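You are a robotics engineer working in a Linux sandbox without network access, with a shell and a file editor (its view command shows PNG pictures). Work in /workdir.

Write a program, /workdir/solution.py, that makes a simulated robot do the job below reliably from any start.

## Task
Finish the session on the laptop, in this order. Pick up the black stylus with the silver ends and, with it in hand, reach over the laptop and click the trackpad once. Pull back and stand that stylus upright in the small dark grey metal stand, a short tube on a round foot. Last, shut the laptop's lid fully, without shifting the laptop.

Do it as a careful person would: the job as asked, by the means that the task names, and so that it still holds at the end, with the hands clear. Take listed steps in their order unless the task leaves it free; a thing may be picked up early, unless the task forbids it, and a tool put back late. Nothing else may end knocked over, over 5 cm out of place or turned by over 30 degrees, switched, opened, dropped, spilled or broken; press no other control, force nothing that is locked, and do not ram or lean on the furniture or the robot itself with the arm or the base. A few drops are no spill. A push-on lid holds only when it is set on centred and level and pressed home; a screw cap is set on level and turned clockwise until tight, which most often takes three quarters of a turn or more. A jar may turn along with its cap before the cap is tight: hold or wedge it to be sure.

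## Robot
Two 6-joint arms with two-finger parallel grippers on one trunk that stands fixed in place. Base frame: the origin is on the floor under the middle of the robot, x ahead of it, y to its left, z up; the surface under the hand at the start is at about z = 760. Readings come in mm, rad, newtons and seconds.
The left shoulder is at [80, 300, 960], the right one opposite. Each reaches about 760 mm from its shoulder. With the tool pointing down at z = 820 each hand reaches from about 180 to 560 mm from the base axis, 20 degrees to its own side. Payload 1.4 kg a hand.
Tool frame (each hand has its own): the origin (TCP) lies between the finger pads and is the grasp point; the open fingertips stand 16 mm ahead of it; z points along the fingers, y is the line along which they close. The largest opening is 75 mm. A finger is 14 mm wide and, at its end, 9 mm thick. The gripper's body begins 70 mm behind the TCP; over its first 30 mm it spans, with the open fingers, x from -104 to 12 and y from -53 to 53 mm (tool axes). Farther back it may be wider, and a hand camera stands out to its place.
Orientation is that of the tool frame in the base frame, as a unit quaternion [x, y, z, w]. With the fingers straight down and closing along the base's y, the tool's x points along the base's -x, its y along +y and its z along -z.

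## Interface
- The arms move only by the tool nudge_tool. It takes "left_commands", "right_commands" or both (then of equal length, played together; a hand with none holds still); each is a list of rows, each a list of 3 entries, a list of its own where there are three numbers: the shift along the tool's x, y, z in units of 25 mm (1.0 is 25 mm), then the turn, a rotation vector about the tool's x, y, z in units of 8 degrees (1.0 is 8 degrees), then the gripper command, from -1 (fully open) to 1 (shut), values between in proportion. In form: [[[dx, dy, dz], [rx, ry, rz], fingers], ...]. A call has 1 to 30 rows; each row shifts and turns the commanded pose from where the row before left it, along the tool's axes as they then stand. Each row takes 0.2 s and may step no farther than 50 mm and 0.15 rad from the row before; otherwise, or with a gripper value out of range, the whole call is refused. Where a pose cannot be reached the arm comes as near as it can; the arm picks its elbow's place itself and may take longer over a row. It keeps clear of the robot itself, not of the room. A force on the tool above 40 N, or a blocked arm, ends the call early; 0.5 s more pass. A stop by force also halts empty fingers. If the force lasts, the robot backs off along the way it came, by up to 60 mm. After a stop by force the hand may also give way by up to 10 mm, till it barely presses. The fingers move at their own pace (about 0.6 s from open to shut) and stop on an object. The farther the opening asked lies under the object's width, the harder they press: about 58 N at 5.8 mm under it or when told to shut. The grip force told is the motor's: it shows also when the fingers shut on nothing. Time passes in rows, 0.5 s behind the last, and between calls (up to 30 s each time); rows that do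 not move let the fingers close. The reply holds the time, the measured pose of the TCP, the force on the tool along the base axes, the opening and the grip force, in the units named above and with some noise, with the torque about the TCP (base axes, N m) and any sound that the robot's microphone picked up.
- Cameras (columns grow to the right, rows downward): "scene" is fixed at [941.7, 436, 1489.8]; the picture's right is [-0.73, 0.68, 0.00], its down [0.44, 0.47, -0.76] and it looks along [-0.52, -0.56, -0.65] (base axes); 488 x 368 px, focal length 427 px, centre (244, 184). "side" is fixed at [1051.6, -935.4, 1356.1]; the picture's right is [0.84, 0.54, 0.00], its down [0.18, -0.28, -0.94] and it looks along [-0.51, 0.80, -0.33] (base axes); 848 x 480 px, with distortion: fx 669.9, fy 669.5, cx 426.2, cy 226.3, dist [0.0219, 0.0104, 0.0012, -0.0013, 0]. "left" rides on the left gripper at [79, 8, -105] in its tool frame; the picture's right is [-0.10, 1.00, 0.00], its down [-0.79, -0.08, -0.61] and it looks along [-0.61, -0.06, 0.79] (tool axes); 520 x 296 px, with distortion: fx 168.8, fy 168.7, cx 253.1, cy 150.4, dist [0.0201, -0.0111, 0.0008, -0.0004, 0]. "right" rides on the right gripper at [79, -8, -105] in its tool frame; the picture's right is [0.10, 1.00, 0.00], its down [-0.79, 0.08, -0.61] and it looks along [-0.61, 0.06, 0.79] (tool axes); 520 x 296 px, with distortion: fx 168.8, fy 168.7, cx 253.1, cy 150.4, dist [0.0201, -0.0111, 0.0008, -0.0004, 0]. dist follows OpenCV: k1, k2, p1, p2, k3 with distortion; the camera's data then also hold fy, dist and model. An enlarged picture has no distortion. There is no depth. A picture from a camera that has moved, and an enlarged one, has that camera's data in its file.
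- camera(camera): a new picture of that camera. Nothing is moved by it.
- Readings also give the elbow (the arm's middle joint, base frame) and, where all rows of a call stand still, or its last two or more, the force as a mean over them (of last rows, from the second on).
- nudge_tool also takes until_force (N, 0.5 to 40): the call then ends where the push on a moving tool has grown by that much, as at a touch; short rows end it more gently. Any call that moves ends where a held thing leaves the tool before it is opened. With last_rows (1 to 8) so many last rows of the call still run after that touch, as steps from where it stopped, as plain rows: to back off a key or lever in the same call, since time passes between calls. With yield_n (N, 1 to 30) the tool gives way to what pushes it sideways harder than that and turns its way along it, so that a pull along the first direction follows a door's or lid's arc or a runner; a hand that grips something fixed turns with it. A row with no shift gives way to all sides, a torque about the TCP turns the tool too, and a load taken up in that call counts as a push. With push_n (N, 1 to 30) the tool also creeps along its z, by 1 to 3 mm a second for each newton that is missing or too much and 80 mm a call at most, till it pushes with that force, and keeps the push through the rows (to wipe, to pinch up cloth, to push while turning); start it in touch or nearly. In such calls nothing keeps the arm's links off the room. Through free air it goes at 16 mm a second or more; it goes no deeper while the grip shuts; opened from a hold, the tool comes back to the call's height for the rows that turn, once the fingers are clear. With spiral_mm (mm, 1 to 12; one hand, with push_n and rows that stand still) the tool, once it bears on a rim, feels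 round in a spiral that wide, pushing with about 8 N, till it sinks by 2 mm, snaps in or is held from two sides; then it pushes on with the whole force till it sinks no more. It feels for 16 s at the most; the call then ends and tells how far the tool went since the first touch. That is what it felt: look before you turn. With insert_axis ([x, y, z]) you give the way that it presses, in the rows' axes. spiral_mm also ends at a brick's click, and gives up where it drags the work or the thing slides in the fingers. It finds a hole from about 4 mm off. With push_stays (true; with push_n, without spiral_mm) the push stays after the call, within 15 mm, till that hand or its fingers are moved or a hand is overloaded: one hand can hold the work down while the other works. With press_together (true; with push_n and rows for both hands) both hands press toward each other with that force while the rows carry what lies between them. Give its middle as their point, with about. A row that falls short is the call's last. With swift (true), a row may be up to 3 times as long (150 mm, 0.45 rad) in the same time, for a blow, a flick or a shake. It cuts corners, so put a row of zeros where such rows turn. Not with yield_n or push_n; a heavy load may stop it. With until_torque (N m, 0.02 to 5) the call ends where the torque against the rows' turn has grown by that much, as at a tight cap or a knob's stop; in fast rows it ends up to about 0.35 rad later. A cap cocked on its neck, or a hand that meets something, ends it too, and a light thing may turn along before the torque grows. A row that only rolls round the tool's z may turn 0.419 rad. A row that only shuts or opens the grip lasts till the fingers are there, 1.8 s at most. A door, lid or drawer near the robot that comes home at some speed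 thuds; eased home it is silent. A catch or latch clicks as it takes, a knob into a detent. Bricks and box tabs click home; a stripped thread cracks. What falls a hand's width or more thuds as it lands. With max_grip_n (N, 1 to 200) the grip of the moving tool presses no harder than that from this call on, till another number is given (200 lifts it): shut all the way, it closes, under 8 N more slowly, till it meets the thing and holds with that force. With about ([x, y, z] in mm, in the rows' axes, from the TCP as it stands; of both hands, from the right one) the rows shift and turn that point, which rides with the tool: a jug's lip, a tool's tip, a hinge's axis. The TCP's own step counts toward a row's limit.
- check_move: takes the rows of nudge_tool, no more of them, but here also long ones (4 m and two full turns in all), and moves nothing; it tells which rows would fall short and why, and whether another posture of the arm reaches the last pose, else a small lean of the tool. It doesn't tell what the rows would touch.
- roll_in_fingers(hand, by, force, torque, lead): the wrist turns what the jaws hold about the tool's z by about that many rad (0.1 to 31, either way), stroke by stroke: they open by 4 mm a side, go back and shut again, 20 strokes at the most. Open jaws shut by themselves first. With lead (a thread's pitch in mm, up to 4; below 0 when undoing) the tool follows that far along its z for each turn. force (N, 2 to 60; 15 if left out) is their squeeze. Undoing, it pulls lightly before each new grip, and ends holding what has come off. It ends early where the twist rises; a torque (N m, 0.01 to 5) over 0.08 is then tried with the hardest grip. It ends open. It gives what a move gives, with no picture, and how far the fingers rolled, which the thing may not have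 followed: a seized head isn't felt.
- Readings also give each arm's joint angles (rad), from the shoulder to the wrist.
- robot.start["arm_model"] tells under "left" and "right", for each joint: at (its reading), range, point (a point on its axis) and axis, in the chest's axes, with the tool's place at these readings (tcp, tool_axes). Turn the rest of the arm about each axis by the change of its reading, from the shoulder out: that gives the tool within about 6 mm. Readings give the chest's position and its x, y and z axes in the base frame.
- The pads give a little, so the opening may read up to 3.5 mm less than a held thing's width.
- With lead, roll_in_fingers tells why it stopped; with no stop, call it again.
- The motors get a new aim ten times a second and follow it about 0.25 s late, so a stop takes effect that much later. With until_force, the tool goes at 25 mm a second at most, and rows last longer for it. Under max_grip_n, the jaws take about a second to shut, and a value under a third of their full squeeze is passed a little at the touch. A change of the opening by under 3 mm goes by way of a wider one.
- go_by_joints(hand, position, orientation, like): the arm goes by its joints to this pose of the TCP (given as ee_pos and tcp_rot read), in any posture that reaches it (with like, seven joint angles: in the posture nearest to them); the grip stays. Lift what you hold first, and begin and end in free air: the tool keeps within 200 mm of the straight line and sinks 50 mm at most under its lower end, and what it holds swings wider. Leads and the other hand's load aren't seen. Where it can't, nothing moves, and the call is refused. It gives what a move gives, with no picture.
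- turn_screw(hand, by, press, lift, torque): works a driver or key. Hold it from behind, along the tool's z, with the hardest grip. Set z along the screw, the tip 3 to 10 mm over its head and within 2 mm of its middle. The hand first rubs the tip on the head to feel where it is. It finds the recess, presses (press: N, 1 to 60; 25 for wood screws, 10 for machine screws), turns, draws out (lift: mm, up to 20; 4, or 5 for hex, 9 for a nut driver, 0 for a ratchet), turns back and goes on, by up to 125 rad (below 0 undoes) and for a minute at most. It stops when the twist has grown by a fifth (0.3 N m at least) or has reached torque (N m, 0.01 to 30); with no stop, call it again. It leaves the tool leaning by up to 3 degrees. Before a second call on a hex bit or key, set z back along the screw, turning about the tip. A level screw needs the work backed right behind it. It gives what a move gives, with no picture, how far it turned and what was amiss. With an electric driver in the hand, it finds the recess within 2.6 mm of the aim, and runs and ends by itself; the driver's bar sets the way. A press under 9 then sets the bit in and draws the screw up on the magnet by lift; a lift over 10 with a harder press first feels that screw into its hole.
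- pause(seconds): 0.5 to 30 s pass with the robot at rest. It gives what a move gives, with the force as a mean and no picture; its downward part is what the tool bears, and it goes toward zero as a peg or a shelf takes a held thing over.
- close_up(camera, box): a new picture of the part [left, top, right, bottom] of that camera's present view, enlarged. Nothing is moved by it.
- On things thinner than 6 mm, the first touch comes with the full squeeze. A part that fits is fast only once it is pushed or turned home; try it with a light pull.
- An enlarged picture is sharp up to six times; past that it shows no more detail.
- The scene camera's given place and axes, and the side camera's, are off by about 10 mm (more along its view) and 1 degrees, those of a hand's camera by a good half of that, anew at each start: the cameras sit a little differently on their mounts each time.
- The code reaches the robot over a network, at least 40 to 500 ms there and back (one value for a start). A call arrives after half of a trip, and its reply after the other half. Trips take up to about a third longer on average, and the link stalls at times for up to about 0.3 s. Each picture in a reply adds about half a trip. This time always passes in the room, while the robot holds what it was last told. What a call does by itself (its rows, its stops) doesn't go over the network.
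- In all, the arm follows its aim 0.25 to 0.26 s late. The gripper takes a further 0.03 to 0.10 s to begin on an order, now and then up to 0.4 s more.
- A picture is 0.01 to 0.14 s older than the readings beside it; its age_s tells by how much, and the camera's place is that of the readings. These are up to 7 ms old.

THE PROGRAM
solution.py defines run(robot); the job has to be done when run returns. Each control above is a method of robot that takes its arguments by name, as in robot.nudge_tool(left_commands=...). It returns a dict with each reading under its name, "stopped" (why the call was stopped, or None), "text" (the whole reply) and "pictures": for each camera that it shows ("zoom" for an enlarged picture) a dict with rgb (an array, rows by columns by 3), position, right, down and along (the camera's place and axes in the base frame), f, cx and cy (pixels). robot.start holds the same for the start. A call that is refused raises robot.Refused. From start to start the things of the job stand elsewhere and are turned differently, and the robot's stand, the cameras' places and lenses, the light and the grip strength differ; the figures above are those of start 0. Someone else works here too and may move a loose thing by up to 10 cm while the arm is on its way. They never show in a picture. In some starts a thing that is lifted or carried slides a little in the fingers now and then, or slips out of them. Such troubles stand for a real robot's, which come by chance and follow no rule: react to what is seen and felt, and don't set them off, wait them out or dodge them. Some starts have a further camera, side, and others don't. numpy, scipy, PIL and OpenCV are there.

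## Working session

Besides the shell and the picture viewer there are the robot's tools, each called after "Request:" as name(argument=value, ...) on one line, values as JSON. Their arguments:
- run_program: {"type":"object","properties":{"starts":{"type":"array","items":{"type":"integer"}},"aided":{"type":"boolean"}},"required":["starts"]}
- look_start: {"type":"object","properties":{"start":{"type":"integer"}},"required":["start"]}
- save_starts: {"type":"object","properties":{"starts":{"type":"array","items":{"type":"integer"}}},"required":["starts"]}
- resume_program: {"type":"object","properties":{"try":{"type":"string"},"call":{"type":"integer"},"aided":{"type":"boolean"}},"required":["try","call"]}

Start 0 reads:
clock: 0.0
left_ee_pos: [398.8, 302.8, 884.7]
left_tcp_rot: [0.0, 1.0, 0.004, 0.004]
left_contact_force: [-0.3, -0.2, -0.6]
left_moment: [0.02, -0.02, -0.01]
left_opening: 75.2
left_gripper_force: 0.0
left_joint angles: [-0.005, 0.466, 0.0, 1.628, 1.04, 1.578, -0.005]
left_elbow: [199.5, 302.0, 1193.7]
right_ee_pos: [398.3, -303.7, 883.9]
right_tcp_rot: [0.001, 1.0, -0.004, 0.003]
right_contact_force: [0.0, 0.4, -0.1]
right_moment: [0.0, 0.0, -0.02]
right_opening: 75.3
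right_gripper_force: 0.0
right_joint angles: [-0.005, 0.468, 0.0, 1.628, 1.038, 1.58, -0.005]
right_elbow: [200.7, -300.1, 1195.9]
chest position: [0.1, -0.1, 960.0]
chest axes: [[1.0, 0.0, 0.0], [0.0, 1.0, 0.0], [0.0, 0.0, 1.0]]
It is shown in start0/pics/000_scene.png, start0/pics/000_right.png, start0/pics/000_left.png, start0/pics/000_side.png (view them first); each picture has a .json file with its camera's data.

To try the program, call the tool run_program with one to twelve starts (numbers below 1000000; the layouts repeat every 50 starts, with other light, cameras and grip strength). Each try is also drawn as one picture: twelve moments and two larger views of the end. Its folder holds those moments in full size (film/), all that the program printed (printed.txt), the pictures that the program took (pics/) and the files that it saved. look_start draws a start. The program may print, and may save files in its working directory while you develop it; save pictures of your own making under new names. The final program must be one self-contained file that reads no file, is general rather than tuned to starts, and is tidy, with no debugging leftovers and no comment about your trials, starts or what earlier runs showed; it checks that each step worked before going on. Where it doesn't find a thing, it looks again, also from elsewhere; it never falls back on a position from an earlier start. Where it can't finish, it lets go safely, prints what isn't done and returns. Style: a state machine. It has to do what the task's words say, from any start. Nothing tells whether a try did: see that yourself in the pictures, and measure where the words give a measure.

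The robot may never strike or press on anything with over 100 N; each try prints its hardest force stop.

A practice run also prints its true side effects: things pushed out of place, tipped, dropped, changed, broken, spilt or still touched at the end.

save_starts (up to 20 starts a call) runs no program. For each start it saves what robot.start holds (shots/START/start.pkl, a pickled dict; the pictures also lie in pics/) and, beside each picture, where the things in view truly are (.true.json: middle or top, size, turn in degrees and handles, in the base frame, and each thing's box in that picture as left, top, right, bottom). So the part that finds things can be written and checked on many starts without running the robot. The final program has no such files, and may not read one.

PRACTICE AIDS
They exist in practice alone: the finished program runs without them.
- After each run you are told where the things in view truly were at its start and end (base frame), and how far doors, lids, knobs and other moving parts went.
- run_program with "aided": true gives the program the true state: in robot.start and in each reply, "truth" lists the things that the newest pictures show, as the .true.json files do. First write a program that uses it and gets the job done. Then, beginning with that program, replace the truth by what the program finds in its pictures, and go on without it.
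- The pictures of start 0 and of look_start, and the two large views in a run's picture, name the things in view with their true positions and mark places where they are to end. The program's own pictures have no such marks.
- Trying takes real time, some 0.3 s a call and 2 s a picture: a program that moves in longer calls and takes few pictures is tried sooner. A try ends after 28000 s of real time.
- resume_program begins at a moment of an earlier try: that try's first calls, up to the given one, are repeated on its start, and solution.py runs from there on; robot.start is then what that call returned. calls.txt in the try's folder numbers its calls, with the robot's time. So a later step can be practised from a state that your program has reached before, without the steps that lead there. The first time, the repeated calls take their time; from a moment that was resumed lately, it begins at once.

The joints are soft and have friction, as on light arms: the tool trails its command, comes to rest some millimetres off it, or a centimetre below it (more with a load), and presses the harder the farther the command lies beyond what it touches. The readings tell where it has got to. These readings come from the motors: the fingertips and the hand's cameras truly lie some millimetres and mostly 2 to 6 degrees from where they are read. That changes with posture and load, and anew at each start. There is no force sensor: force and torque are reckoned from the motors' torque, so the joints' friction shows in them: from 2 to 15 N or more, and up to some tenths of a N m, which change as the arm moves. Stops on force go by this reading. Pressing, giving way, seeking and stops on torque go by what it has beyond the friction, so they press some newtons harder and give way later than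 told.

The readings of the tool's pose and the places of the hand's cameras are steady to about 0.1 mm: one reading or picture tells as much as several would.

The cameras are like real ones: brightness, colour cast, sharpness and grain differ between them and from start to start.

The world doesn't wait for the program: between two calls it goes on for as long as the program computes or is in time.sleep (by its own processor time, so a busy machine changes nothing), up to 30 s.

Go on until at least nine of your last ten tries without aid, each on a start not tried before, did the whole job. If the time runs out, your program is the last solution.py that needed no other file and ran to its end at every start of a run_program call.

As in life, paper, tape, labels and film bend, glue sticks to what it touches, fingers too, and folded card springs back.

```bash
cd /workdir; ls -laR . | head -50; cat start0/pics/*.json; nproc; free -g; python3 -V; pip list 2>/dev/null
```

```text
.:
total 16
drwxr-xr-x  4 agent agent 4096 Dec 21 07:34 .
drwxr-xr-x 22 root  root  4096 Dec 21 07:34 ..
drwxr-xr-x  2 agent agent 4096 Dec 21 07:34 pics
drwxr-xr-x  3 agent agent 4096 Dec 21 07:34 start0

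./pics:
total 8
drwxr-xr-x 2 agent agent 4096 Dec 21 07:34 .
drwxr-xr-x 4 agent agent 4096 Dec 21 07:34 ..

./start0:
total 12
drwxr-xr-x 3 agent agent 4096 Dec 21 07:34 .
drwxr-xr-x 4 agent agent 4096 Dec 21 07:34 ..
drwxr-xr-x 2 agent agent 4096 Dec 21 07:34 pics

./start0/pics:
total 1308
drwxr-xr-x 2 agent agent   4096 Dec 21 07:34 .
drwxr-xr-x 3 agent agent   4096 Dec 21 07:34 ..
-rw-r--r-- 1 agent agent    274 Jan  1  1970 000_left.json
-rw-r--r-- 1 agent agent 213713 Jan  1  1970 000_left.png
-rw-r--r-- 1 agent agent    274 Jan  1  1970 000_right.json
-rw-r--r-- 1 agent agent 196935 Jan  1  1970 000_right.png
-rw-r--r-- 1 agent agent    191 Jan  1  1970 000_scene.json
-rw-r--r-- 1 agent agent 332574 Jan  1  1970 000_scene.png
-rw-r--r-- 1 agent agent    275 Jan  1  1970 000_side.json
-rw-r--r-- 1 agent agent 560425 Jan  1  1970 000_side.png
{"position": [318.7, 308.3, 990.6], "right": [0.0983, 0.9952, 0.0083], "down": [0.782, -0.0823, 0.6178], "along": [0.6156, -0.0543, -0.7863], "f": 168.8, "cx": 253.1, "cy": 150.4, "fy": 168.7, "dist": [0.0201, -0.0111, 0.0008, -0.0004, 0], "model": "radial", "age_s": 0.047}{"position": [318.7, -309.4, 988.4], "right": [-0.0958, 0.9953, -0.009], "down": [0.784, 0.0811, 0.6153], "along": [0.6133, 0.0519, -0.7882], "f": 168.8, "cx": 253.1, "cy": 150.4, "fy": 168.7, "dist": [0.0201, -0.0111, 0.0008, -0.0004, 0], "model": "radial", "age_s": 0.031}{"position": [941.7, 436.0, 1489.8], "right": [-0.7304, 0.683, 0.0], "down": [0.444, 0.4748, -0.7599], "along": [-0.519, -0.5551, -0.65], "f": 426.9, "cx": 244.0, "cy": 184.0, "age_s": 0.114}{"position": [1051.6, -935.4, 1356.1], "right": [0.8431, 0.5378, 0.0], "down": [0.1787, -0.2801, -0.9432], "along": [-0.5072, 0.7952, -0.3322], "f": 669.9, "cx": 426.2, "cy": 226.3, "fy": 669.5, "dist":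 [0.0219, 0.0104, 0.0012, -0.0013, 0], "model": "radial", "age_s": 0.097}2
               total        used        free      shared  buff/cache   available
Mem:               3           0           3           0           0           3
Swap:              0           0           0
Python 3.13.15
```

View /workdir/start0/pics/000_scene.png

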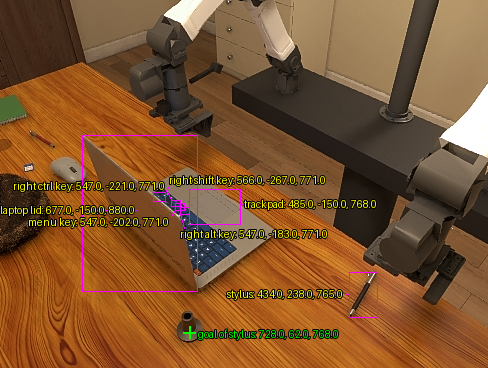

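View /workdir/start0/pics/000_side.png

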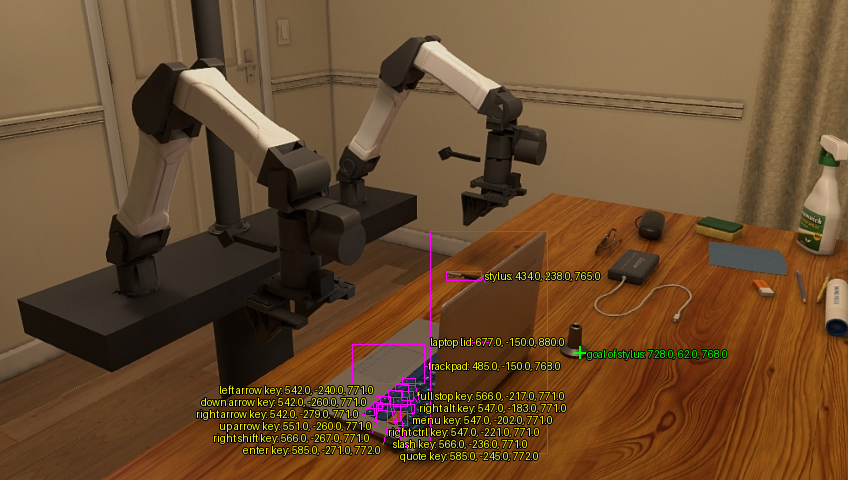

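View /workdir/start0/pics/000_left.png

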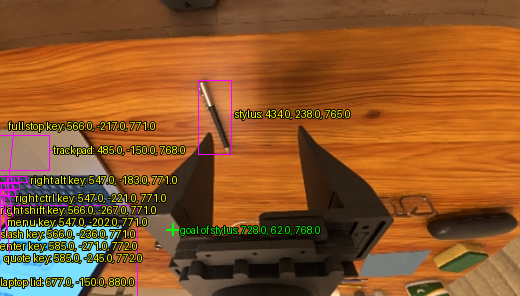

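View /workdir/start0/pics/000_right.png

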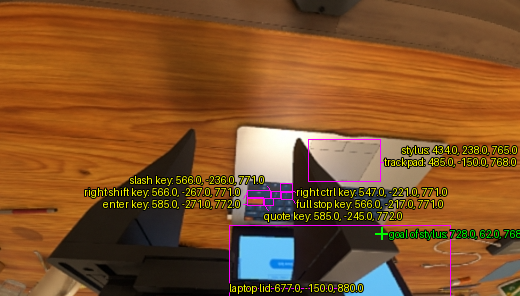

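Request:
save_starts(starts=[0,1,2,3,4,5,6,7,8,9,10,11,12,13,14,15,16,17,18,19])

```text
shots/0: start.pkl, pics/000_scene.true.json, pics/000_right.true.json, pics/000_left.true.json, pics/000_side.true.json
shots/1: start.pkl, pics/000_scene.true.json, pics/000_right.true.json, pics/000_left.true.json, pics/000_side.true.json
shots/2: start.pkl, pics/000_scene.true.json, pics/000_right.true.json, pics/000_left.true.json, pics/000_side.true.json
shots/3: start.pkl, pics/000_scene.true.json, pics/000_right.true.json, pics/000_left.true.json, pics/000_side.true.json
shots/4: start.pkl, pics/000_scene.true.json, pics/000_right.true.json, pics/000_left.true.json, pics/000_side.true.json
shots/5: start.pkl, pics/000_scene.true.json, pics/000_right.true.json, pics/000_left.true.json, pics/000_side.true.json
shots/6: start.pkl, pics/000_scene.true.json, pics/000_right.true.json, pics/000_left.true.json, pics/000_side.true.json
shots/7: start.pkl, pics/000_scene.true.json, pics/000_right.true.json, pics/000_left.true.json, pics/000_side.true.json
shots/8: start.pkl, pics/000_scene.true.json, pics/000_right.true.json, pics/000_left.true.json, pics/000_side.true.json
shots/9: start.pkl, pics/000_scene.true.json, pics/000_right.true.json, pics/000_left.true.json, pics/000_side.true.json
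shots/10: start.pkl, pics/000_scene.true.json, pics/000_right.true.json, pics/000_left.true.json, pics/000_side.true.json
shots/11: start.pkl, pics/000_scene.true.json, pics/000_right.true.json, pics/000_left.true.json, pics/000_side.true.json
shots/12: start.pkl, pics/000_scene.true.json, pics/000_right.true.json, pics/000_left.true.json, pics/000_side.true.json
shots/13: start.pkl, pics/000_scene.true.json, pics/000_right.true.json, pics/000_left.true.json, pics/000_side.true.json
shots/14: start.pkl, pics/000_scene.true.json, pics/000_right.true.json, pics/000_left.true.json, pics/000_side.true.json
shots/15: start.pkl, pics/000_scene.true.json, pics/000_right.true.json, pics/000_left.true.json, pics/000_side.true.json
shots/16: start.pkl, pics/000_scene.true.json, pics/000_right.true.json, pics/000_left.true.json, pics/000_side.true.json
shots/17: start.pkl, pics/000_scene.true.json, pics/000_right.true.json, pics/000_left.true.json, pics/000_side.true.json
shots/18: start.pkl, pics/000_scene.true.json, pics/000_right.true.json, pics/000_left.true.json, pics/000_side.true.json
shots/19: start.pkl, pics/000_scene.true.json, pics/000_right.true.json, pics/000_left.true.json, pics/000_side.true.json
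```

```bash
cd /workdir; ls -la shots/0 shots/0/pics; python3 -c "
import pickle,json
s=pickle.load(open('shots/0/start.pkl','rb'))
for k,v in s.items():
    if k=='pictures':
        for c,p in v.items(): print(c,{a:(b.shape if a=='rgb' else b) for a,b in p.items()})
    else: print(k,':',v)
t=json.load(open('shots/0/pics/000_scene.true.json'))
print(json.dumps(t)[:6000])
"
```

```text
shots/0:
total 2640
drwxr-xr-x  3 agent agent    4096 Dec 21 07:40 .
drwxr-xr-x 22 agent agent    4096 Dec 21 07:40 ..
drwxr-xr-x  2 agent agent    4096 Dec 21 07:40 pics
-rw-r--r--  1 agent agent 2688763 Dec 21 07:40 start.pkl

shots/0/pics:
total 1300
drwxr-xr-x 2 agent agent   4096 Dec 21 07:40 .
drwxr-xr-x 3 agent agent   4096 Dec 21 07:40 ..
-rw-r--r-- 1 agent agent    274 Jan  1  1970 000_left.json
-rw-r--r-- 1 agent agent 207052 Jan  1  1970 000_left.png
-rw-r--r-- 1 agent agent   3111 Jan  1  1970 000_left.true.json
-rw-r--r-- 1 agent agent    274 Jan  1  1970 000_right.json
-rw-r--r-- 1 agent agent 195038 Jan  1  1970 000_right.png
-rw-r--r-- 1 agent agent   3076 Jan  1  1970 000_right.true.json
-rw-r--r-- 1 agent agent    191 Jan  1  1970 000_scene.json
-rw-r--r-- 1 agent agent 317382 Jan  1  1970 000_scene.png
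-rw-r--r-- 1 agent agent   3017 Jan  1  1970 000_scene.true.json
-rw-r--r-- 1 agent agent    275 Jan  1  1970 000_side.json
-rw-r--r-- 1 agent agent 563915 Jan  1  1970 000_side.png
-rw-r--r-- 1 agent agent   3250 Jan  1  1970 000_side.true.json
stopped : None
text : clock: 0.0
left_ee_pos: [398.8, 302.8, 884.7]
left_tcp_rot: [0.0, 1.0, 0.004, 0.004]
left_contact_force: [-0.3, -0.2, -0.6]
left_moment: [0.02, -0.02, -0.01]
left_opening: 75.2
left_gripper_force: 0.0
left_joint angles: [-0.005, 0.466, 0.0, 1.628, 1.04, 1.578, -0.005]
left_elbow: [199.5, 302.0, 1193.7]
right_ee_pos: [398.3, -303.7, 883.9]
right_tcp_rot: [0.001, 1.0, -0.004, 0.003]
right_contact_force: [0.0, 0.4, -0.1]
right_moment: [0.0, 0.0, -0.02]
right_opening: 75.3
right_gripper_force: 0.0
right_joint angles: [-0.005, 0.468, 0.0, 1.628, 1.038, 1.58, -0.005]
right_elbow: [200.7, -300.1, 1195.9]
chest position: [0.1, -0.1, 960.0]
chest axes: [[1.0, 0.0, 0.0], [0.0, 1.0, 0.0], [0.0, 0.0, 1.0]]
clock : 0.0
left_ee_pos : [398.8, 302.8, 884.7]
left_tcp_rot : [0.0, 1.0, 0.004, 0.004]
left_contact_force : [-0.3, -0.2, -0.6]
left_moment : [0.02, -0.02, -0.01]
left_opening : 75.2
left_gripper_force : 0.0
left_joint angles : [-0.005, 0.466, 0.0, 1.628, 1.04, 1.578, -0.005]
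left_elbow : [199.5, 302.0, 1193.7]
right_ee_pos : [398.3, -303.7, 883.9]
right_tcp_rot : [0.001, 1.0, -0.004, 0.003]
right_contact_force : [0.0, 0.4, -0.1]
right_moment : [0.0, 0.0, -0.02]
right_opening : 75.3
right_gripper_force : 0.0
right_joint angles : [-0.005, 0.468, 0.0, 1.628, 1.038, 1.58, -0.005]
right_elbow : [200.7, -300.1, 1195.9]
chest position : [0.1, -0.1, 960.0]
chest axes : [[1.0, 0.0, 0.0], [0.0, 1.0, 0.0], [0.0, 0.0, 1.0]]
scene {'position': array([ 941.7,  436. , 1489.8]), 'right': array([-0.7304,  0.683 ,  0.    ]), 'down': array([ 0.444 ,  0.4748, -0.7599]), 'along': array([-0.519 , -0.5551, -0.65  ]), 'f': 426.9, 'cx': 244.0, 'cy': 184.0, 'age_s': 0.114, 'rgb': (368, 488, 3)}
right {'position': array([ 318.7, -309.4,  988.4]), 'right': array([-0.0958,  0.9953, -0.009 ]), 'down': array([0.784 , 0.0811, 0.6153]), 'along': array([ 0.6133,  0.0519, -0.7882]), 'f': 168.8, 'cx': 253.1, 'cy': 150.4, 'fy': 168.7, 'dist': array([ 0.0201, -0.0111,  0.0008, -0.0004,  0.    ]), 'model': 'radial', 'age_s': 0.031, 'rgb': (296, 520, 3)}
left {'position': array([318.7, 308.3, 990.6]), 'right': array([0.0983, 0.9952, 0.0083]), 'down': array([ 0.782 , -0.0823,  0.6178]), 'along': array([ 0.6156, -0.0543, -0.7863]), 'f': 168.8, 'cx': 253.1, 'cy': 150.4, 'fy': 168.7, 'dist': array([ 0.0201, -0.0111,  0.0008, -0.0004,  0.    ]), 'model': 'radial', 'age_s': 0.047, 'rgb': (296, 520, 3)}
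side {'position': array([1051.6, -935.4, 1356.1]), 'right': array([0.8431, 0.5378, 0.    ]), 'down': array([ 0.1787, -0.2801, -0.9432]), 'along': array([-0.5072,  0.7952, -0.3322]), 'f': 669.9, 'cx': 426.2, 'cy': 226.3, 'fy': 669.5, 'dist': array([ 0.0219,  0.0104,  0.0012, -0.0013,  0.    ]), 'model': 'radial', 'age_s': 0.097, 'rgb': (480, 848, 3)}
arm_model : {'left': {'at': [-0.00436, 0.466, 0.0, 1.62787, 1.03969, 1.57743, -0.00489], 'range': [[-2.58309, 3.01942], [-1.53589, 2.05949], [0.0, 0.0], [0.03491, 3.05433], [-1.53589, 1.53589], [0.03491, 3.10669], [-2.05949, 2.05949]], 'point': [[60.0, 300.0, -40.9], [80.0, 300.1, 0.0], [80.0, 300.1, 0.0], [198.6, 300.6, 235.8], [440.8, 301.6, 165.4], [480.9, 301.8, 91.8], [441.7, 301.9, 56.1]], 'axis': [[0.0, 0.0, -1.0], [-0.0044, 1.0, 0.0], [0.0, 0.0, 0.0], [-0.0044, 1.0, 0.0], [-0.0044, 1.0, 0.0], [1.0, 0.0044, 0.008], [-0.008, -0.0067, 0.9999]], 'slides': [False, False, False, False, False, False, False], 'tcp': [398.8, 302.8, -75.2], 'tool_axes': [[-1.0, 0.0005, -0.008], [0.0004, 1.0, 0.0067], [0.008, 0.0067, -0.9999]]}, 'right': {'at': [-0.00576, 0.4681, 0.0, 1.62892, 1.03934, 1.5804, -0.00436], 'range': [[-2.58309, 3.01942], [-1.53589, 2.05949], [0.0, 0.0], [0.03491, 3.05433], [-1.53589, 1.53589], [0.03491, 3.10669], [-2.05949, 2.05949]], 'point': [[60.0, -300.0, -40.9], [80.0, -300.1, 0.0], [80.0, -300.1, 0.0], [199.1, -300.8, 235.6], [441.1, -302.2, 164.4], [481.0, -302.4, 90.6], [441.7, -302.5, 55.1]], 'axis': [[0.0, 0.0, 1.0], [0.0057, 1.0, 0.0], [0.0, 0.0, 0.0], [0.0057, 1.0, 0.0], [0.0057, 1.0, 0.0], [-1.0, 0.0057, -0.0052], [0.0052, -0.0096, -0.9999]], 'slides': [False, False, False, False, False, False, False], 'tcp': [398.3, -303.7, -76.1], 'tool_axes': [[-1.0, 0.0014, -0.0052], [0.0014, 1.0, -0.0095], [0.0052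, -0.0096, -0.9999]]}}
{"time_s": 0.0, "things": [{"name": "stylus", "centre": [434.0, 238.0, 765.0], "size": [122.0, 14.0, 9.0], "yaw": -169.0, "tilt": 3, "foot_top_z": [760.0, 770.0], "box": [349, 272, 377, 317]}, {"name": "trackpad", "centre": [485.0, -150.0, 768.0], "handles": [[485.0, -150.0, 769.0]], "moves": "slides", "axis": [0.03, 0.0, -1.0], "now": -0.0, "shut_open": [0.0, 1.0], "box": [189, 189, 240, 224]}, {"name": "stylus stand", "top": [728.0, 62.0, 768.0], "size": [19.0, 19.0], "yaw": 97.0}, {"name": "laptop lid", "centre": [677.0, -150.0, 880.0], "handles": [[684.0, -150.0, 992.0]], "moves": "turns", "axis": [0.0, 1.0, 0.0], "pivot": [660.0, -150.0, 769.0], "now": 95.7, "shut_open": [0.0, 105.0], "box": [82, 135, 197, 291]}, {"name": "right arrow key", "centre": [542.0, -279.0, 771.0], "handles": [[542.0, -279.0, 771.0]], "moves": "slides", "axis": [0.03, 0.0, -1.0], "now": -0.0, "shut_open": [0.0, 1.0]}, {"name": "down arrow key", "centre": [542.0, -260.0, 771.0], "handles": [[542.0, -260.0, 771.0]], "moves": "slides", "axis": [0.03, 0.0, -1.0], "now": -0.0, "shut_open": [0.0, 1.0]}, {"name": "left arrow key", "centre": [542.0, -240.0, 771.0], "handles": [[542.0, -240.0, 771.0]], "moves": "slides", "axis": [0.03, 0.0, -1.0], "now": -0.0, "shut_open": [0.0, 1.0]}, {"name": "up arrow key", "centre": [551.0, -260.0, 771.0], "handles": [[551.0, -260.0, 772.0]], "moves": "slides", "axis": [0.03, 0.0, -1.0], "now": -0.0, "shut_open": [0.0, 1.0]}, {"name": "right ctrl key", "centre": [547.0, -221.0, 771.0], "handles": [[547.0, -221.0, 771.0]], "moves": "slides", "axis": [0.03, 0.0, -1.0], "now": -0.0, "shut_open": [0.0, 1.0], "box": [171, 200, 180, 206]}, {"name": "right shift key", "centre": [566.0, -267.0, 771.0], "handles": [[566.0, -267.0, 772.0]], "moves":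 "slides", "axis": [0.03, 0.0, -1.0], "now": -0.0, "shut_open": [0.0, 1.0], "box": [153, 192, 165, 201]}, {"name": "menu key", "centre": [547.0, -202.0, 771.0], "handles": [[547.0, -202.0, 771.0]], "moves": "slides", "axis": [0.03, 0.0, -1.0], "now": -0.0, "shut_open": [0.0, 1.0], "box": [175, 203, 184, 210]}, {"name": "slash key", "centre": [566.0, -236.0, 771.0], "handles": [[566.0, -236.0, 772.0]], "moves": "slides", "axis": [0.03, 0.0, -1.0], "now": -0.0, "shut_open": [0.0, 1.0]}, {"name": "full stop key", "centre": [566.0, -217.0, 771.0], "handles": [[566.0, -217.0, 772.0]], "moves": "slides", "axis": [0.03, 0.0, -1.0], "now": -0.0, "shut_open": [0.0, 1.0]}, {"name": "enter key", "centre": [585.0, -271.0, 772.0], "handles": [[585.0, -271.0, 773.0]], "moves": "slides", "axis": [0.03, 0.0, -1.0], "now": -0.0, "shut_open": [0.0, 1.0]}, {"name": "right alt key", "centre": [547.0, -183.0, 771.0], "handles": [[547.0, -183.0, 771.0]], "moves": "slides", "axis": [0.03, 0.0, -1.0], "now": -0.0, "shut_open": [0.0, 1.0], "box": [180, 207, 189, 214]}, {"name": "quote key", "centre": [585.0, -245.0, 772.0], "handles": [[585.0, -245.0, 773.0]], "moves": "slides", "axis": [0.03, 0.0, -1.0], "now": -0.0, "shut_open": [0.0, 1.0]}]}
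```

Request:
save_starts(starts=[20,21,22,23,24,25,26,27,28,29,30,31,32,33,34,35,36,37,38,39])

```text
shots/20: start.pkl, pics/000_scene.true.json, pics/000_right.true.json, pics/000_left.true.json, pics/000_side.true.json
shots/21: start.pkl, pics/000_scene.true.json, pics/000_right.true.json, pics/000_left.true.json, pics/000_side.true.json
shots/22: start.pkl, pics/000_scene.true.json, pics/000_right.true.json, pics/000_left.true.json, pics/000_side.true.json
shots/23: start.pkl, pics/000_scene.true.json, pics/000_right.true.json, pics/000_left.true.json, pics/000_side.true.json
shots/24: start.pkl, pics/000_scene.true.json, pics/000_right.true.json, pics/000_left.true.json, pics/000_side.true.json
shots/25: start.pkl, pics/000_scene.true.json, pics/000_right.true.json, pics/000_left.true.json, pics/000_side.true.json
shots/26: start.pkl, pics/000_scene.true.json, pics/000_right.true.json, pics/000_left.true.json, pics/000_side.true.json
shots/27: start.pkl, pics/000_scene.true.json, pics/000_right.true.json, pics/000_left.true.json, pics/000_side.true.json
shots/28: start.pkl, pics/000_scene.true.json, pics/000_right.true.json, pics/000_left.true.json, pics/000_side.true.json
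shots/29: start.pkl, pics/000_scene.true.json, pics/000_right.true.json, pics/000_left.true.json, pics/000_side.true.json
shots/30: start.pkl, pics/000_scene.true.json, pics/000_right.true.json, pics/000_left.true.json, pics/000_side.true.json
shots/31: start.pkl, pics/000_scene.true.json, pics/000_right.true.json, pics/000_left.true.json, pics/000_side.true.json
shots/32: start.pkl, pics/000_scene.true.json, pics/000_right.true.json, pics/000_left.true.json, pics/000_side.true.json
shots/33: start.pkl, pics/000_scene.true.json, pics/000_right.true.json, pics/000_left.true.json, pics/000_side.true.json
shots/34: start.pkl, pics/000_scene.true.json, pics/000_right.true.json, pics/000_left.true.json, pics/000_side.true.json
shots/35: start.pkl, pics/000_scene.true.json, pics/000_right.true.json, pics/000_left.true.json, pics/000_side.true.json
shots/36: start.pkl, pics/000_scene.true.json, pics/000_right.true.json, pics/000_left.true.json, pics/000_side.true.json
shots/37: start.pkl, pics/000_scene.true.json, pics/000_right.true.json, pics/000_left.true.json, pics/000_side.true.json
shots/38: start.pkl, pics/000_scene.true.json, pics/000_right.true.json, pics/000_left.true.json, pics/000_side.true.json
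shots/39: start.pkl, pics/000_scene.true.json, pics/000_right.true.json, pics/000_left.true.json, pics/000_side.true.json
```

```bash
cd /workdir; mkdir -p dev out; cat > dev/common.py <<'E'
import pickle,json,glob,os,numpy as np,cv2
def load(i):
    s=pickle.load(open(f'/workdir/shots/{i}/start.pkl','rb'))
    T={}
    for f in glob.glob(f'/workdir/shots/{i}/pics/*.true.json'):
        for t in json.load(open(f))['things']:
            T.setdefault(t['name'],t)
    return s,T
def save(name,rgb): cv2.imwrite('/workdir/out/'+name,np.ascontiguousarray(rgb[...,::-1]))
def grid(ims,n):
    h=max(i.shape[0] for i in ims);w=max(i.shape[1] for i in ims)
    r=(len(ims)+n-1)//n
    o=np.zeros((r*h,n*w,3),np.uint8)
    for k,i in enumerate(ims):
        o[k//n*h:k//n*h+i.shape[0],k%n*w:k%n*w+i.shape[1]]=i
    return o
def label(im,t):
    im=np.ascontiguousarray(im).copy()
    cv2.putText(im,str(t),(4,16),0,0.55,(0,0,0),3);cv2.putText(im,str(t),(4,16),0,0.55,(255,255,0),1);return im
E
cd dev; python3 -c "
from common import *
for i in range(40):
    s,T=load(i)
    st=T.get('stylus',{});tp=T.get('trackpad',{});sd=T.get('stylus stand',{});l=T.get('laptop lid',{})
    I=lambda v:[int(x) for x in v] if v else None
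    print(i,'sty',I(st.get('centre')),I(st.get('size')),st.get('yaw'),'tp',I(tp.get('centre')),'stand',I(sd.get('top')),I(sd.get('size')),'piv',I(l.get('pivot')),l.get('axis')[:2],l.get('now'),I(l['handles'][0]),[n for n in T if 'key' not in n and n not in ('stylus','trackpad','stylus stand','laptop lid')])
for i in range(0,40,3):
    s,T=load(i); print(i,s['left_ee_pos'],s['right_ee_pos'],s['chest position'],{c:(p['position'].round().tolist(),p['f'],p['rgb'].shape[:2]) for c,p in s['pictures'].items() if c in('scene','side')})
ims=[label(load(i)[0]['pictures']['scene']['rgb'],i) for i in range(40)]
save('sc0.png',grid(ims[:12],4));save('sc1.png',grid(ims[12:24],4));save('sc2.png',grid(ims[24:40],4))
"
```

```text
0 sty [434, 238, 765] [122, 14, 9] -169.0 tp [485, -150, 768] stand [728, 62, 768] [19, 19] piv [660, -150, 769] [0.0, 1.0] 95.7 [684, -150, 992] []
1 sty [433, 195, 765] [122, 14, 9] 79.0 tp [485, -50, 768] stand [649, 261, 768] [19, 19] piv [660, -50, 769] [0.0, 1.0] 95.7 [684, -50, 992] []
2 sty [361, 206, 765] [122, 14, 9] 35.0 tp [435, -100, 768] stand [666, 204, 768] [19, 19] piv [610, -100, 769] [0.0, 1.0] 95.7 [634, -100, 992] ['memory card']
3 sty [586, 99, 765] [122, 14, 9] 15.0 tp [485, -100, 768] stand [744, 209, 768] [19, 19] piv [660, -100, 769] [0.0, 1.0] 95.7 [684, -100, 992] []
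4 sty [428, 366, 765] [122, 14, 9] -104.0 tp [385, -50, 768] stand [544, 241, 768] [19, 19] piv [560, -50, 769] [0.0, 1.0] 95.7 [584, -50, 992] []
5 sty [443, 322, 765] [122, 14, 9] 74.0 tp [435, -100, 768] stand [551, 308, 768] [19, 19] piv [610, -100, 769] [0.0, 1.0] 95.7 [634, -100, 992] ['memory card']
6 sty [512, 157, 765] [122, 14, 9] -126.0 tp [485, -100, 768] stand [576, 269, 768] [19, 19] piv [660, -100, 769] [0.0, 1.0] 95.7 [684, -100, 992] ['memory card']
7 sty [430, 179, 765] [122, 14, 9] -5.0 tp [385, -50, 768] stand [626, 243, 768] [19, 19] piv [560, -50, 769] [0.0, 1.0] 95.7 [584, -50, 992] ['memory card', 'flash drive']
8 sty [321, 193, 765] [122, 14, 9] 28.0 tp [435, -150, 768] stand [556, 243, 768] [19, 19] piv [610, -150, 769] [0.0, 1.0] 95.7 [634, -150, 992] []
9 sty [408, 200, 765] [122, 14, 9] -173.0 tp [435, -50, 768] stand [590, 345, 768] [19, 19] piv [610, -50, 769] [0.0, 1.0] 95.7 [634, -50, 992] ['memory card']
10 sty [487, 108, 765] [122, 14, 9] -6.0 tp [485, -100, 768] stand [621, 312, 768] [19, 19] piv [660, -100, 769] [0.0, 1.0] 95.7 [684, -100, 992] ['memory card']
11 sty [382, 254, 765] [122, 14, 9] 93.0 tp [435, -100, 768] stand [535, 271, 768] [19, 19] piv [610, -100, 769] [0.0, 1.0] 95.7 [634, -100, 992] ['memory card']
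12 sty [496, 323, 765] [122, 14, 9] -2.0 tp [435, -50, 768] stand [552, 175, 768] [19, 19] piv [610, -50, 769] [0.0, 1.0] 95.7 [634, -50, 992] []
13 sty [372, 170, 765] [122, 14, 9] 130.0 tp [435, -150, 768] stand [460, 159, 768] [19, 19] piv [610, -150, 769] [0.0, 1.0] 95.7 [634, -150, 992] []
14 sty [280, 237, 765] [122, 14, 9] 88.0 tp [385, -100, 768] stand [524, 197, 768] [19, 19] piv [560, -100, 769] [0.0, 1.0] 95.7 [584, -100, 992] ['memory card']
15 sty [553, 297, 765] [122, 14, 9] -161.0 tp [435, -50, 768] stand [527, 175, 768] [19, 19] piv [610, -50, 769] [0.0, 1.0] 95.7 [634, -50, 992] ['memory card']
16 sty [518, 188, 765] [122, 14, 9] 9.0 tp [435, -100, 768] stand [614, 101, 768] [19, 19] piv [610, -100, 769] [0.0, 1.0] 95.7 [634, -100, 992] ['memory card']
17 sty [519, 266, 765] [122, 14, 9] 78.0 tp [435, -100, 768] stand [621, 196, 768] [19, 19] piv [610, -100, 769] [0.0, 1.0] 95.7 [634, -100, 992] ['memory card']
18 sty [503, 160, 765] [122, 14, 9] -161.0 tp [435, -150, 768] stand [677, 33, 768] [19, 19] piv [610, -150, 769] [0.0, 1.0] 95.7 [634, -150, 992] []
19 sty [386, 176, 765] [122, 14, 9] -108.0 tp [485, -100, 768] stand [581, 249, 768] [19, 19] piv [660, -100, 769] [0.0, 1.0] 95.7 [684, -100, 992] []
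20 sty [404, 291, 765] [122, 14, 9] 108.0 tp [435, -100, 768] stand [524, 239, 768] [19, 19] piv [610, -100, 769] [0.0, 1.0] 95.7 [634, -100, 992] ['memory card']
21 sty [483, 159, 765] [122, 14, 9] 14.0 tp [435, -50, 768] stand [543, 309, 768] [19, 19] piv [610, -50, 769] [0.0, 1.0] 95.7 [634, -50, 992] ['memory card']
22 sty [411, 108, 765] [122, 14, 9] 4.0 tp [435, -150, 768] stand [505, 167, 768] [19, 19] piv [610, -150, 769] [0.0, 1.0] 95.7 [634, -150, 992] []
23 sty [537, 113, 765] [122, 14, 9] -119.0 tp [435, -150, 768] stand [663, 78, 768] [19, 19] piv [610, -150, 769] [0.0, 1.0] 95.7 [634, -150, 992] []
24 sty [550, 220, 765] [122, 14, 9] -166.0 tp [435, -100, 768] stand [716, 213, 768] [19, 19] piv [610, -100, 769] [0.0, 1.0] 95.7 [634, -100, 992] ['memory card']
25 sty [369, 355, 765] [122, 14, 9] 159.0 tp [435, -50, 768] stand [635, 255, 768] [19, 19] piv [610, -50, 769] [0.0, 1.0] 95.7 [634, -50, 992] ['memory card']
26 sty [394, 224, 765] [122, 14, 9] -122.0 tp [385, -150, 768] stand [508, 211, 768] [19, 19] piv [560, -150, 769] [0.0, 1.0] 95.7 [584, -150, 992] []
27 sty [635, 114, 765] [122, 14, 9] -141.0 tp [485, -150, 768] stand [596, 210, 768] [19, 19] piv [660, -150, 769] [0.0, 1.0] 95.7 [684, -150, 992] []
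28 sty [611, 215, 765] [122, 14, 9] -43.0 tp [485, -100, 768] stand [753, 196, 768] [19, 19] piv [660, -100, 769] [0.0, 1.0] 95.7 [684, -100, 992] []
29 sty [462, 287, 765] [122, 14, 9] -148.0 tp [435, -100, 768] stand [671, 217, 768] [19, 19] piv [610, -100, 769] [0.0, 1.0] 95.7 [634, -100, 992] ['memory card']
30 sty [406, 157, 765] [122, 14, 9] 121.0 tp [435, -100, 768] stand [541, 101, 768] [19, 19] piv [610, -100, 769] [0.0, 1.0] 95.7 [634, -100, 992] ['memory card']
31 sty [497, 331, 765] [122, 14, 9] -5.0 tp [435, -50, 768] stand [665, 126, 768] [19, 19] piv [610, -50, 769] [0.0, 1.0] 95.7 [634, -50, 992] ['memory card', 'flash drive']
32 sty [418, 204, 765] [122, 14, 9] 56.0 tp [385, -50, 768] stand [543, 321, 768] [19, 19] piv [560, -50, 769] [0.0, 1.0] 95.7 [584, -50, 992] []
33 sty [406, 380, 765] [122, 14, 9] 133.0 tp [435, -50, 768] stand [537, 344, 768] [19, 19] piv [610, -50, 769] [0.0, 1.0] 95.7 [634, -50, 992] ['memory card']
34 sty [350, 168, 765] [122, 14, 9] 170.0 tp [435, -100, 768] stand [547, 256, 768] [19, 19] piv [610, -100, 769] [0.0, 1.0] 95.7 [634, -100, 992] ['memory card']
35 sty [475, 254, 765] [122, 14, 9] 141.0 tp [485, -150, 768] stand [638, 239, 768] [19, 19] piv [660, -150, 769] [0.0, 1.0] 95.7 [684, -150, 992] []
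36 sty [444, 156, 765] [122, 14, 9] 105.0 tp [485, -100, 768] stand [742, 204, 768] [19, 19] piv [660, -100, 769] [0.0, 1.0] 95.7 [684, -100, 992] ['memory card']
37 sty [346, 297, 765] [122, 14, 9] 13.0 tp [385, -100, 768] stand [639, 222, 768] [19, 19] piv [560, -100, 769] [0.0, 1.0] 95.7 [584, -100, 992] ['memory card']
38 sty [380, 103, 765] [122, 14, 9] -178.0 tp [435, -100, 768] stand [650, 178, 768] [19, 19] piv [610, -100, 769] [0.0, 1.0] 95.7 [634, -100, 992] ['memory card']
39 sty [351, 266, 765] [122, 14, 9] -168.0 tp [435, -50, 768] stand [685, 183, 768] [19, 19] piv [610, -50, 769] [0.0, 1.0] 95.7 [634, -50, 992] ['memory card']
0 [398.8, 302.8, 884.7] [398.3, -303.7, 883.9] [0.1, -0.1, 960.0] {'scene': ([942.0, 436.0, 1490.0], 426.9, (368, 488)), 'side': ([1052.0, -935.0, 1356.0], 669.9, (480, 848))}
3 [398.5, 300.4, 885.0] [398.6, -297.6, 874.5] [-0.1, 0.0, 960.1] {'scene': ([860.0, 514.0, 1565.0], 391.5, (368, 488)), 'side': ([827.0, -1041.0, 1484.0], 669.9, (480, 848))}
6 [397.5, 299.5, 884.4] [397.3, -302.7, 884.4] [-0.1, 0.1, 959.7] {'scene': ([595.0, -490.0, 1649.0], 505.5, (368, 488)), 'side': ([1036.0, 474.0, 1310.0], 516.2, (480, 848))}
9 [398.1, 299.2, 885.5] [397.7, -300.7, 884.7] [-0.0, 0.0, 960.0] {'scene': ([317.0, -536.0, 1670.0], 505.5, (368, 488)), 'side': ([780.0, 790.0, 1212.0], 479.9, (480, 848))}
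12 [306.2, 558.9, 887.3] [397.2, -301.2, 884.5] [0.1, -0.2, 960.0] {'scene': ([990.0, 569.0, 1472.0], 441.0, (368, 488)), 'side': ([1541.0, 1128.0, 1577.0], 669.9, (480, 848))}
15 [307.9, 555.6, 888.1] [398.7, -300.2, 885.5] [0.0, 0.1, 960.0] {'scene': ([999.0, 960.0, 1682.0], 505.5, (368, 488)), 'side': ([987.0, 1572.0, 1483.0], 669.9, (480, 848))}
18 [397.5, 300.4, 885.6] [398.9, -300.8, 884.7] [0.1, 0.0, 960.1] {'scene': ([1162.0, 560.0, 1669.0], 505.5, (368, 488)), 'side': ([769.0, 676.0, 1231.0], 554.5, (480, 848))}
21 [396.7, 300.2, 885.9] [397.7, -300.7, 884.3] [0.0, -0.1, 960.0] {'scene': ([207.0, -452.0, 1697.0], 420.4, (368, 488)), 'side': ([1102.0, 864.0, 1453.0], 669.9, (480, 848))}
24 [396.6, 302.2, 885.7] [399.7, -299.2, 885.3] [0.0, 0.1, 960.2] {'scene': ([1035.0, -309.0, 1539.0], 505.5, (368, 488)), 'side': ([941.0, 670.0, 1200.0], 495.8, (480, 848))}
27 [398.1, 299.6, 885.9] [397.8, -299.8, 884.3] [0.2, 0.1, 960.1] {'scene': ([976.0, -394.0, 1463.0], 505.5, (368, 488)), 'side': ([1242.0, 793.0, 1268.0], 669.9, (480, 848))}
30 [397.9, 302.9, 885.5] [396.8, -302.6, 884.3] [0.1, 0.0, 959.8] {'scene': ([934.0, 252.0, 1520.0], 483.8, (368, 488)), 'side': ([935.0, 963.0, 1287.0], 669.9, (480, 848))}
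33 [398.6, 297.4, 886.8] [397.3, -299.8, 885.2] [0.0, 0.1, 959.9] {'scene': ([544.0, 608.0, 1664.0], 378.1, (368, 488)), 'side': ([-269.0, 540.0, 1316.0], 552.1, (480, 848))}
36 [397.5, 302.7, 884.9] [397.0, -300.5, 883.9] [0.1, -0.0, 959.9] {'scene': ([992.0, -463.0, 1490.0], 505.5, (368, 488)), 'side': ([927.0, 704.0, 1146.0], 509.3, (480, 848))}
39 [397.6, 297.6, 885.7] [397.2, -302.4, 884.7] [0.0, -0.0, 960.1] {'scene': ([768.0, -503.0, 1588.0], 505.5, (368, 488)), 'side': ([933.0, 630.0, 1208.0], 487.7, (480, 848))}
```

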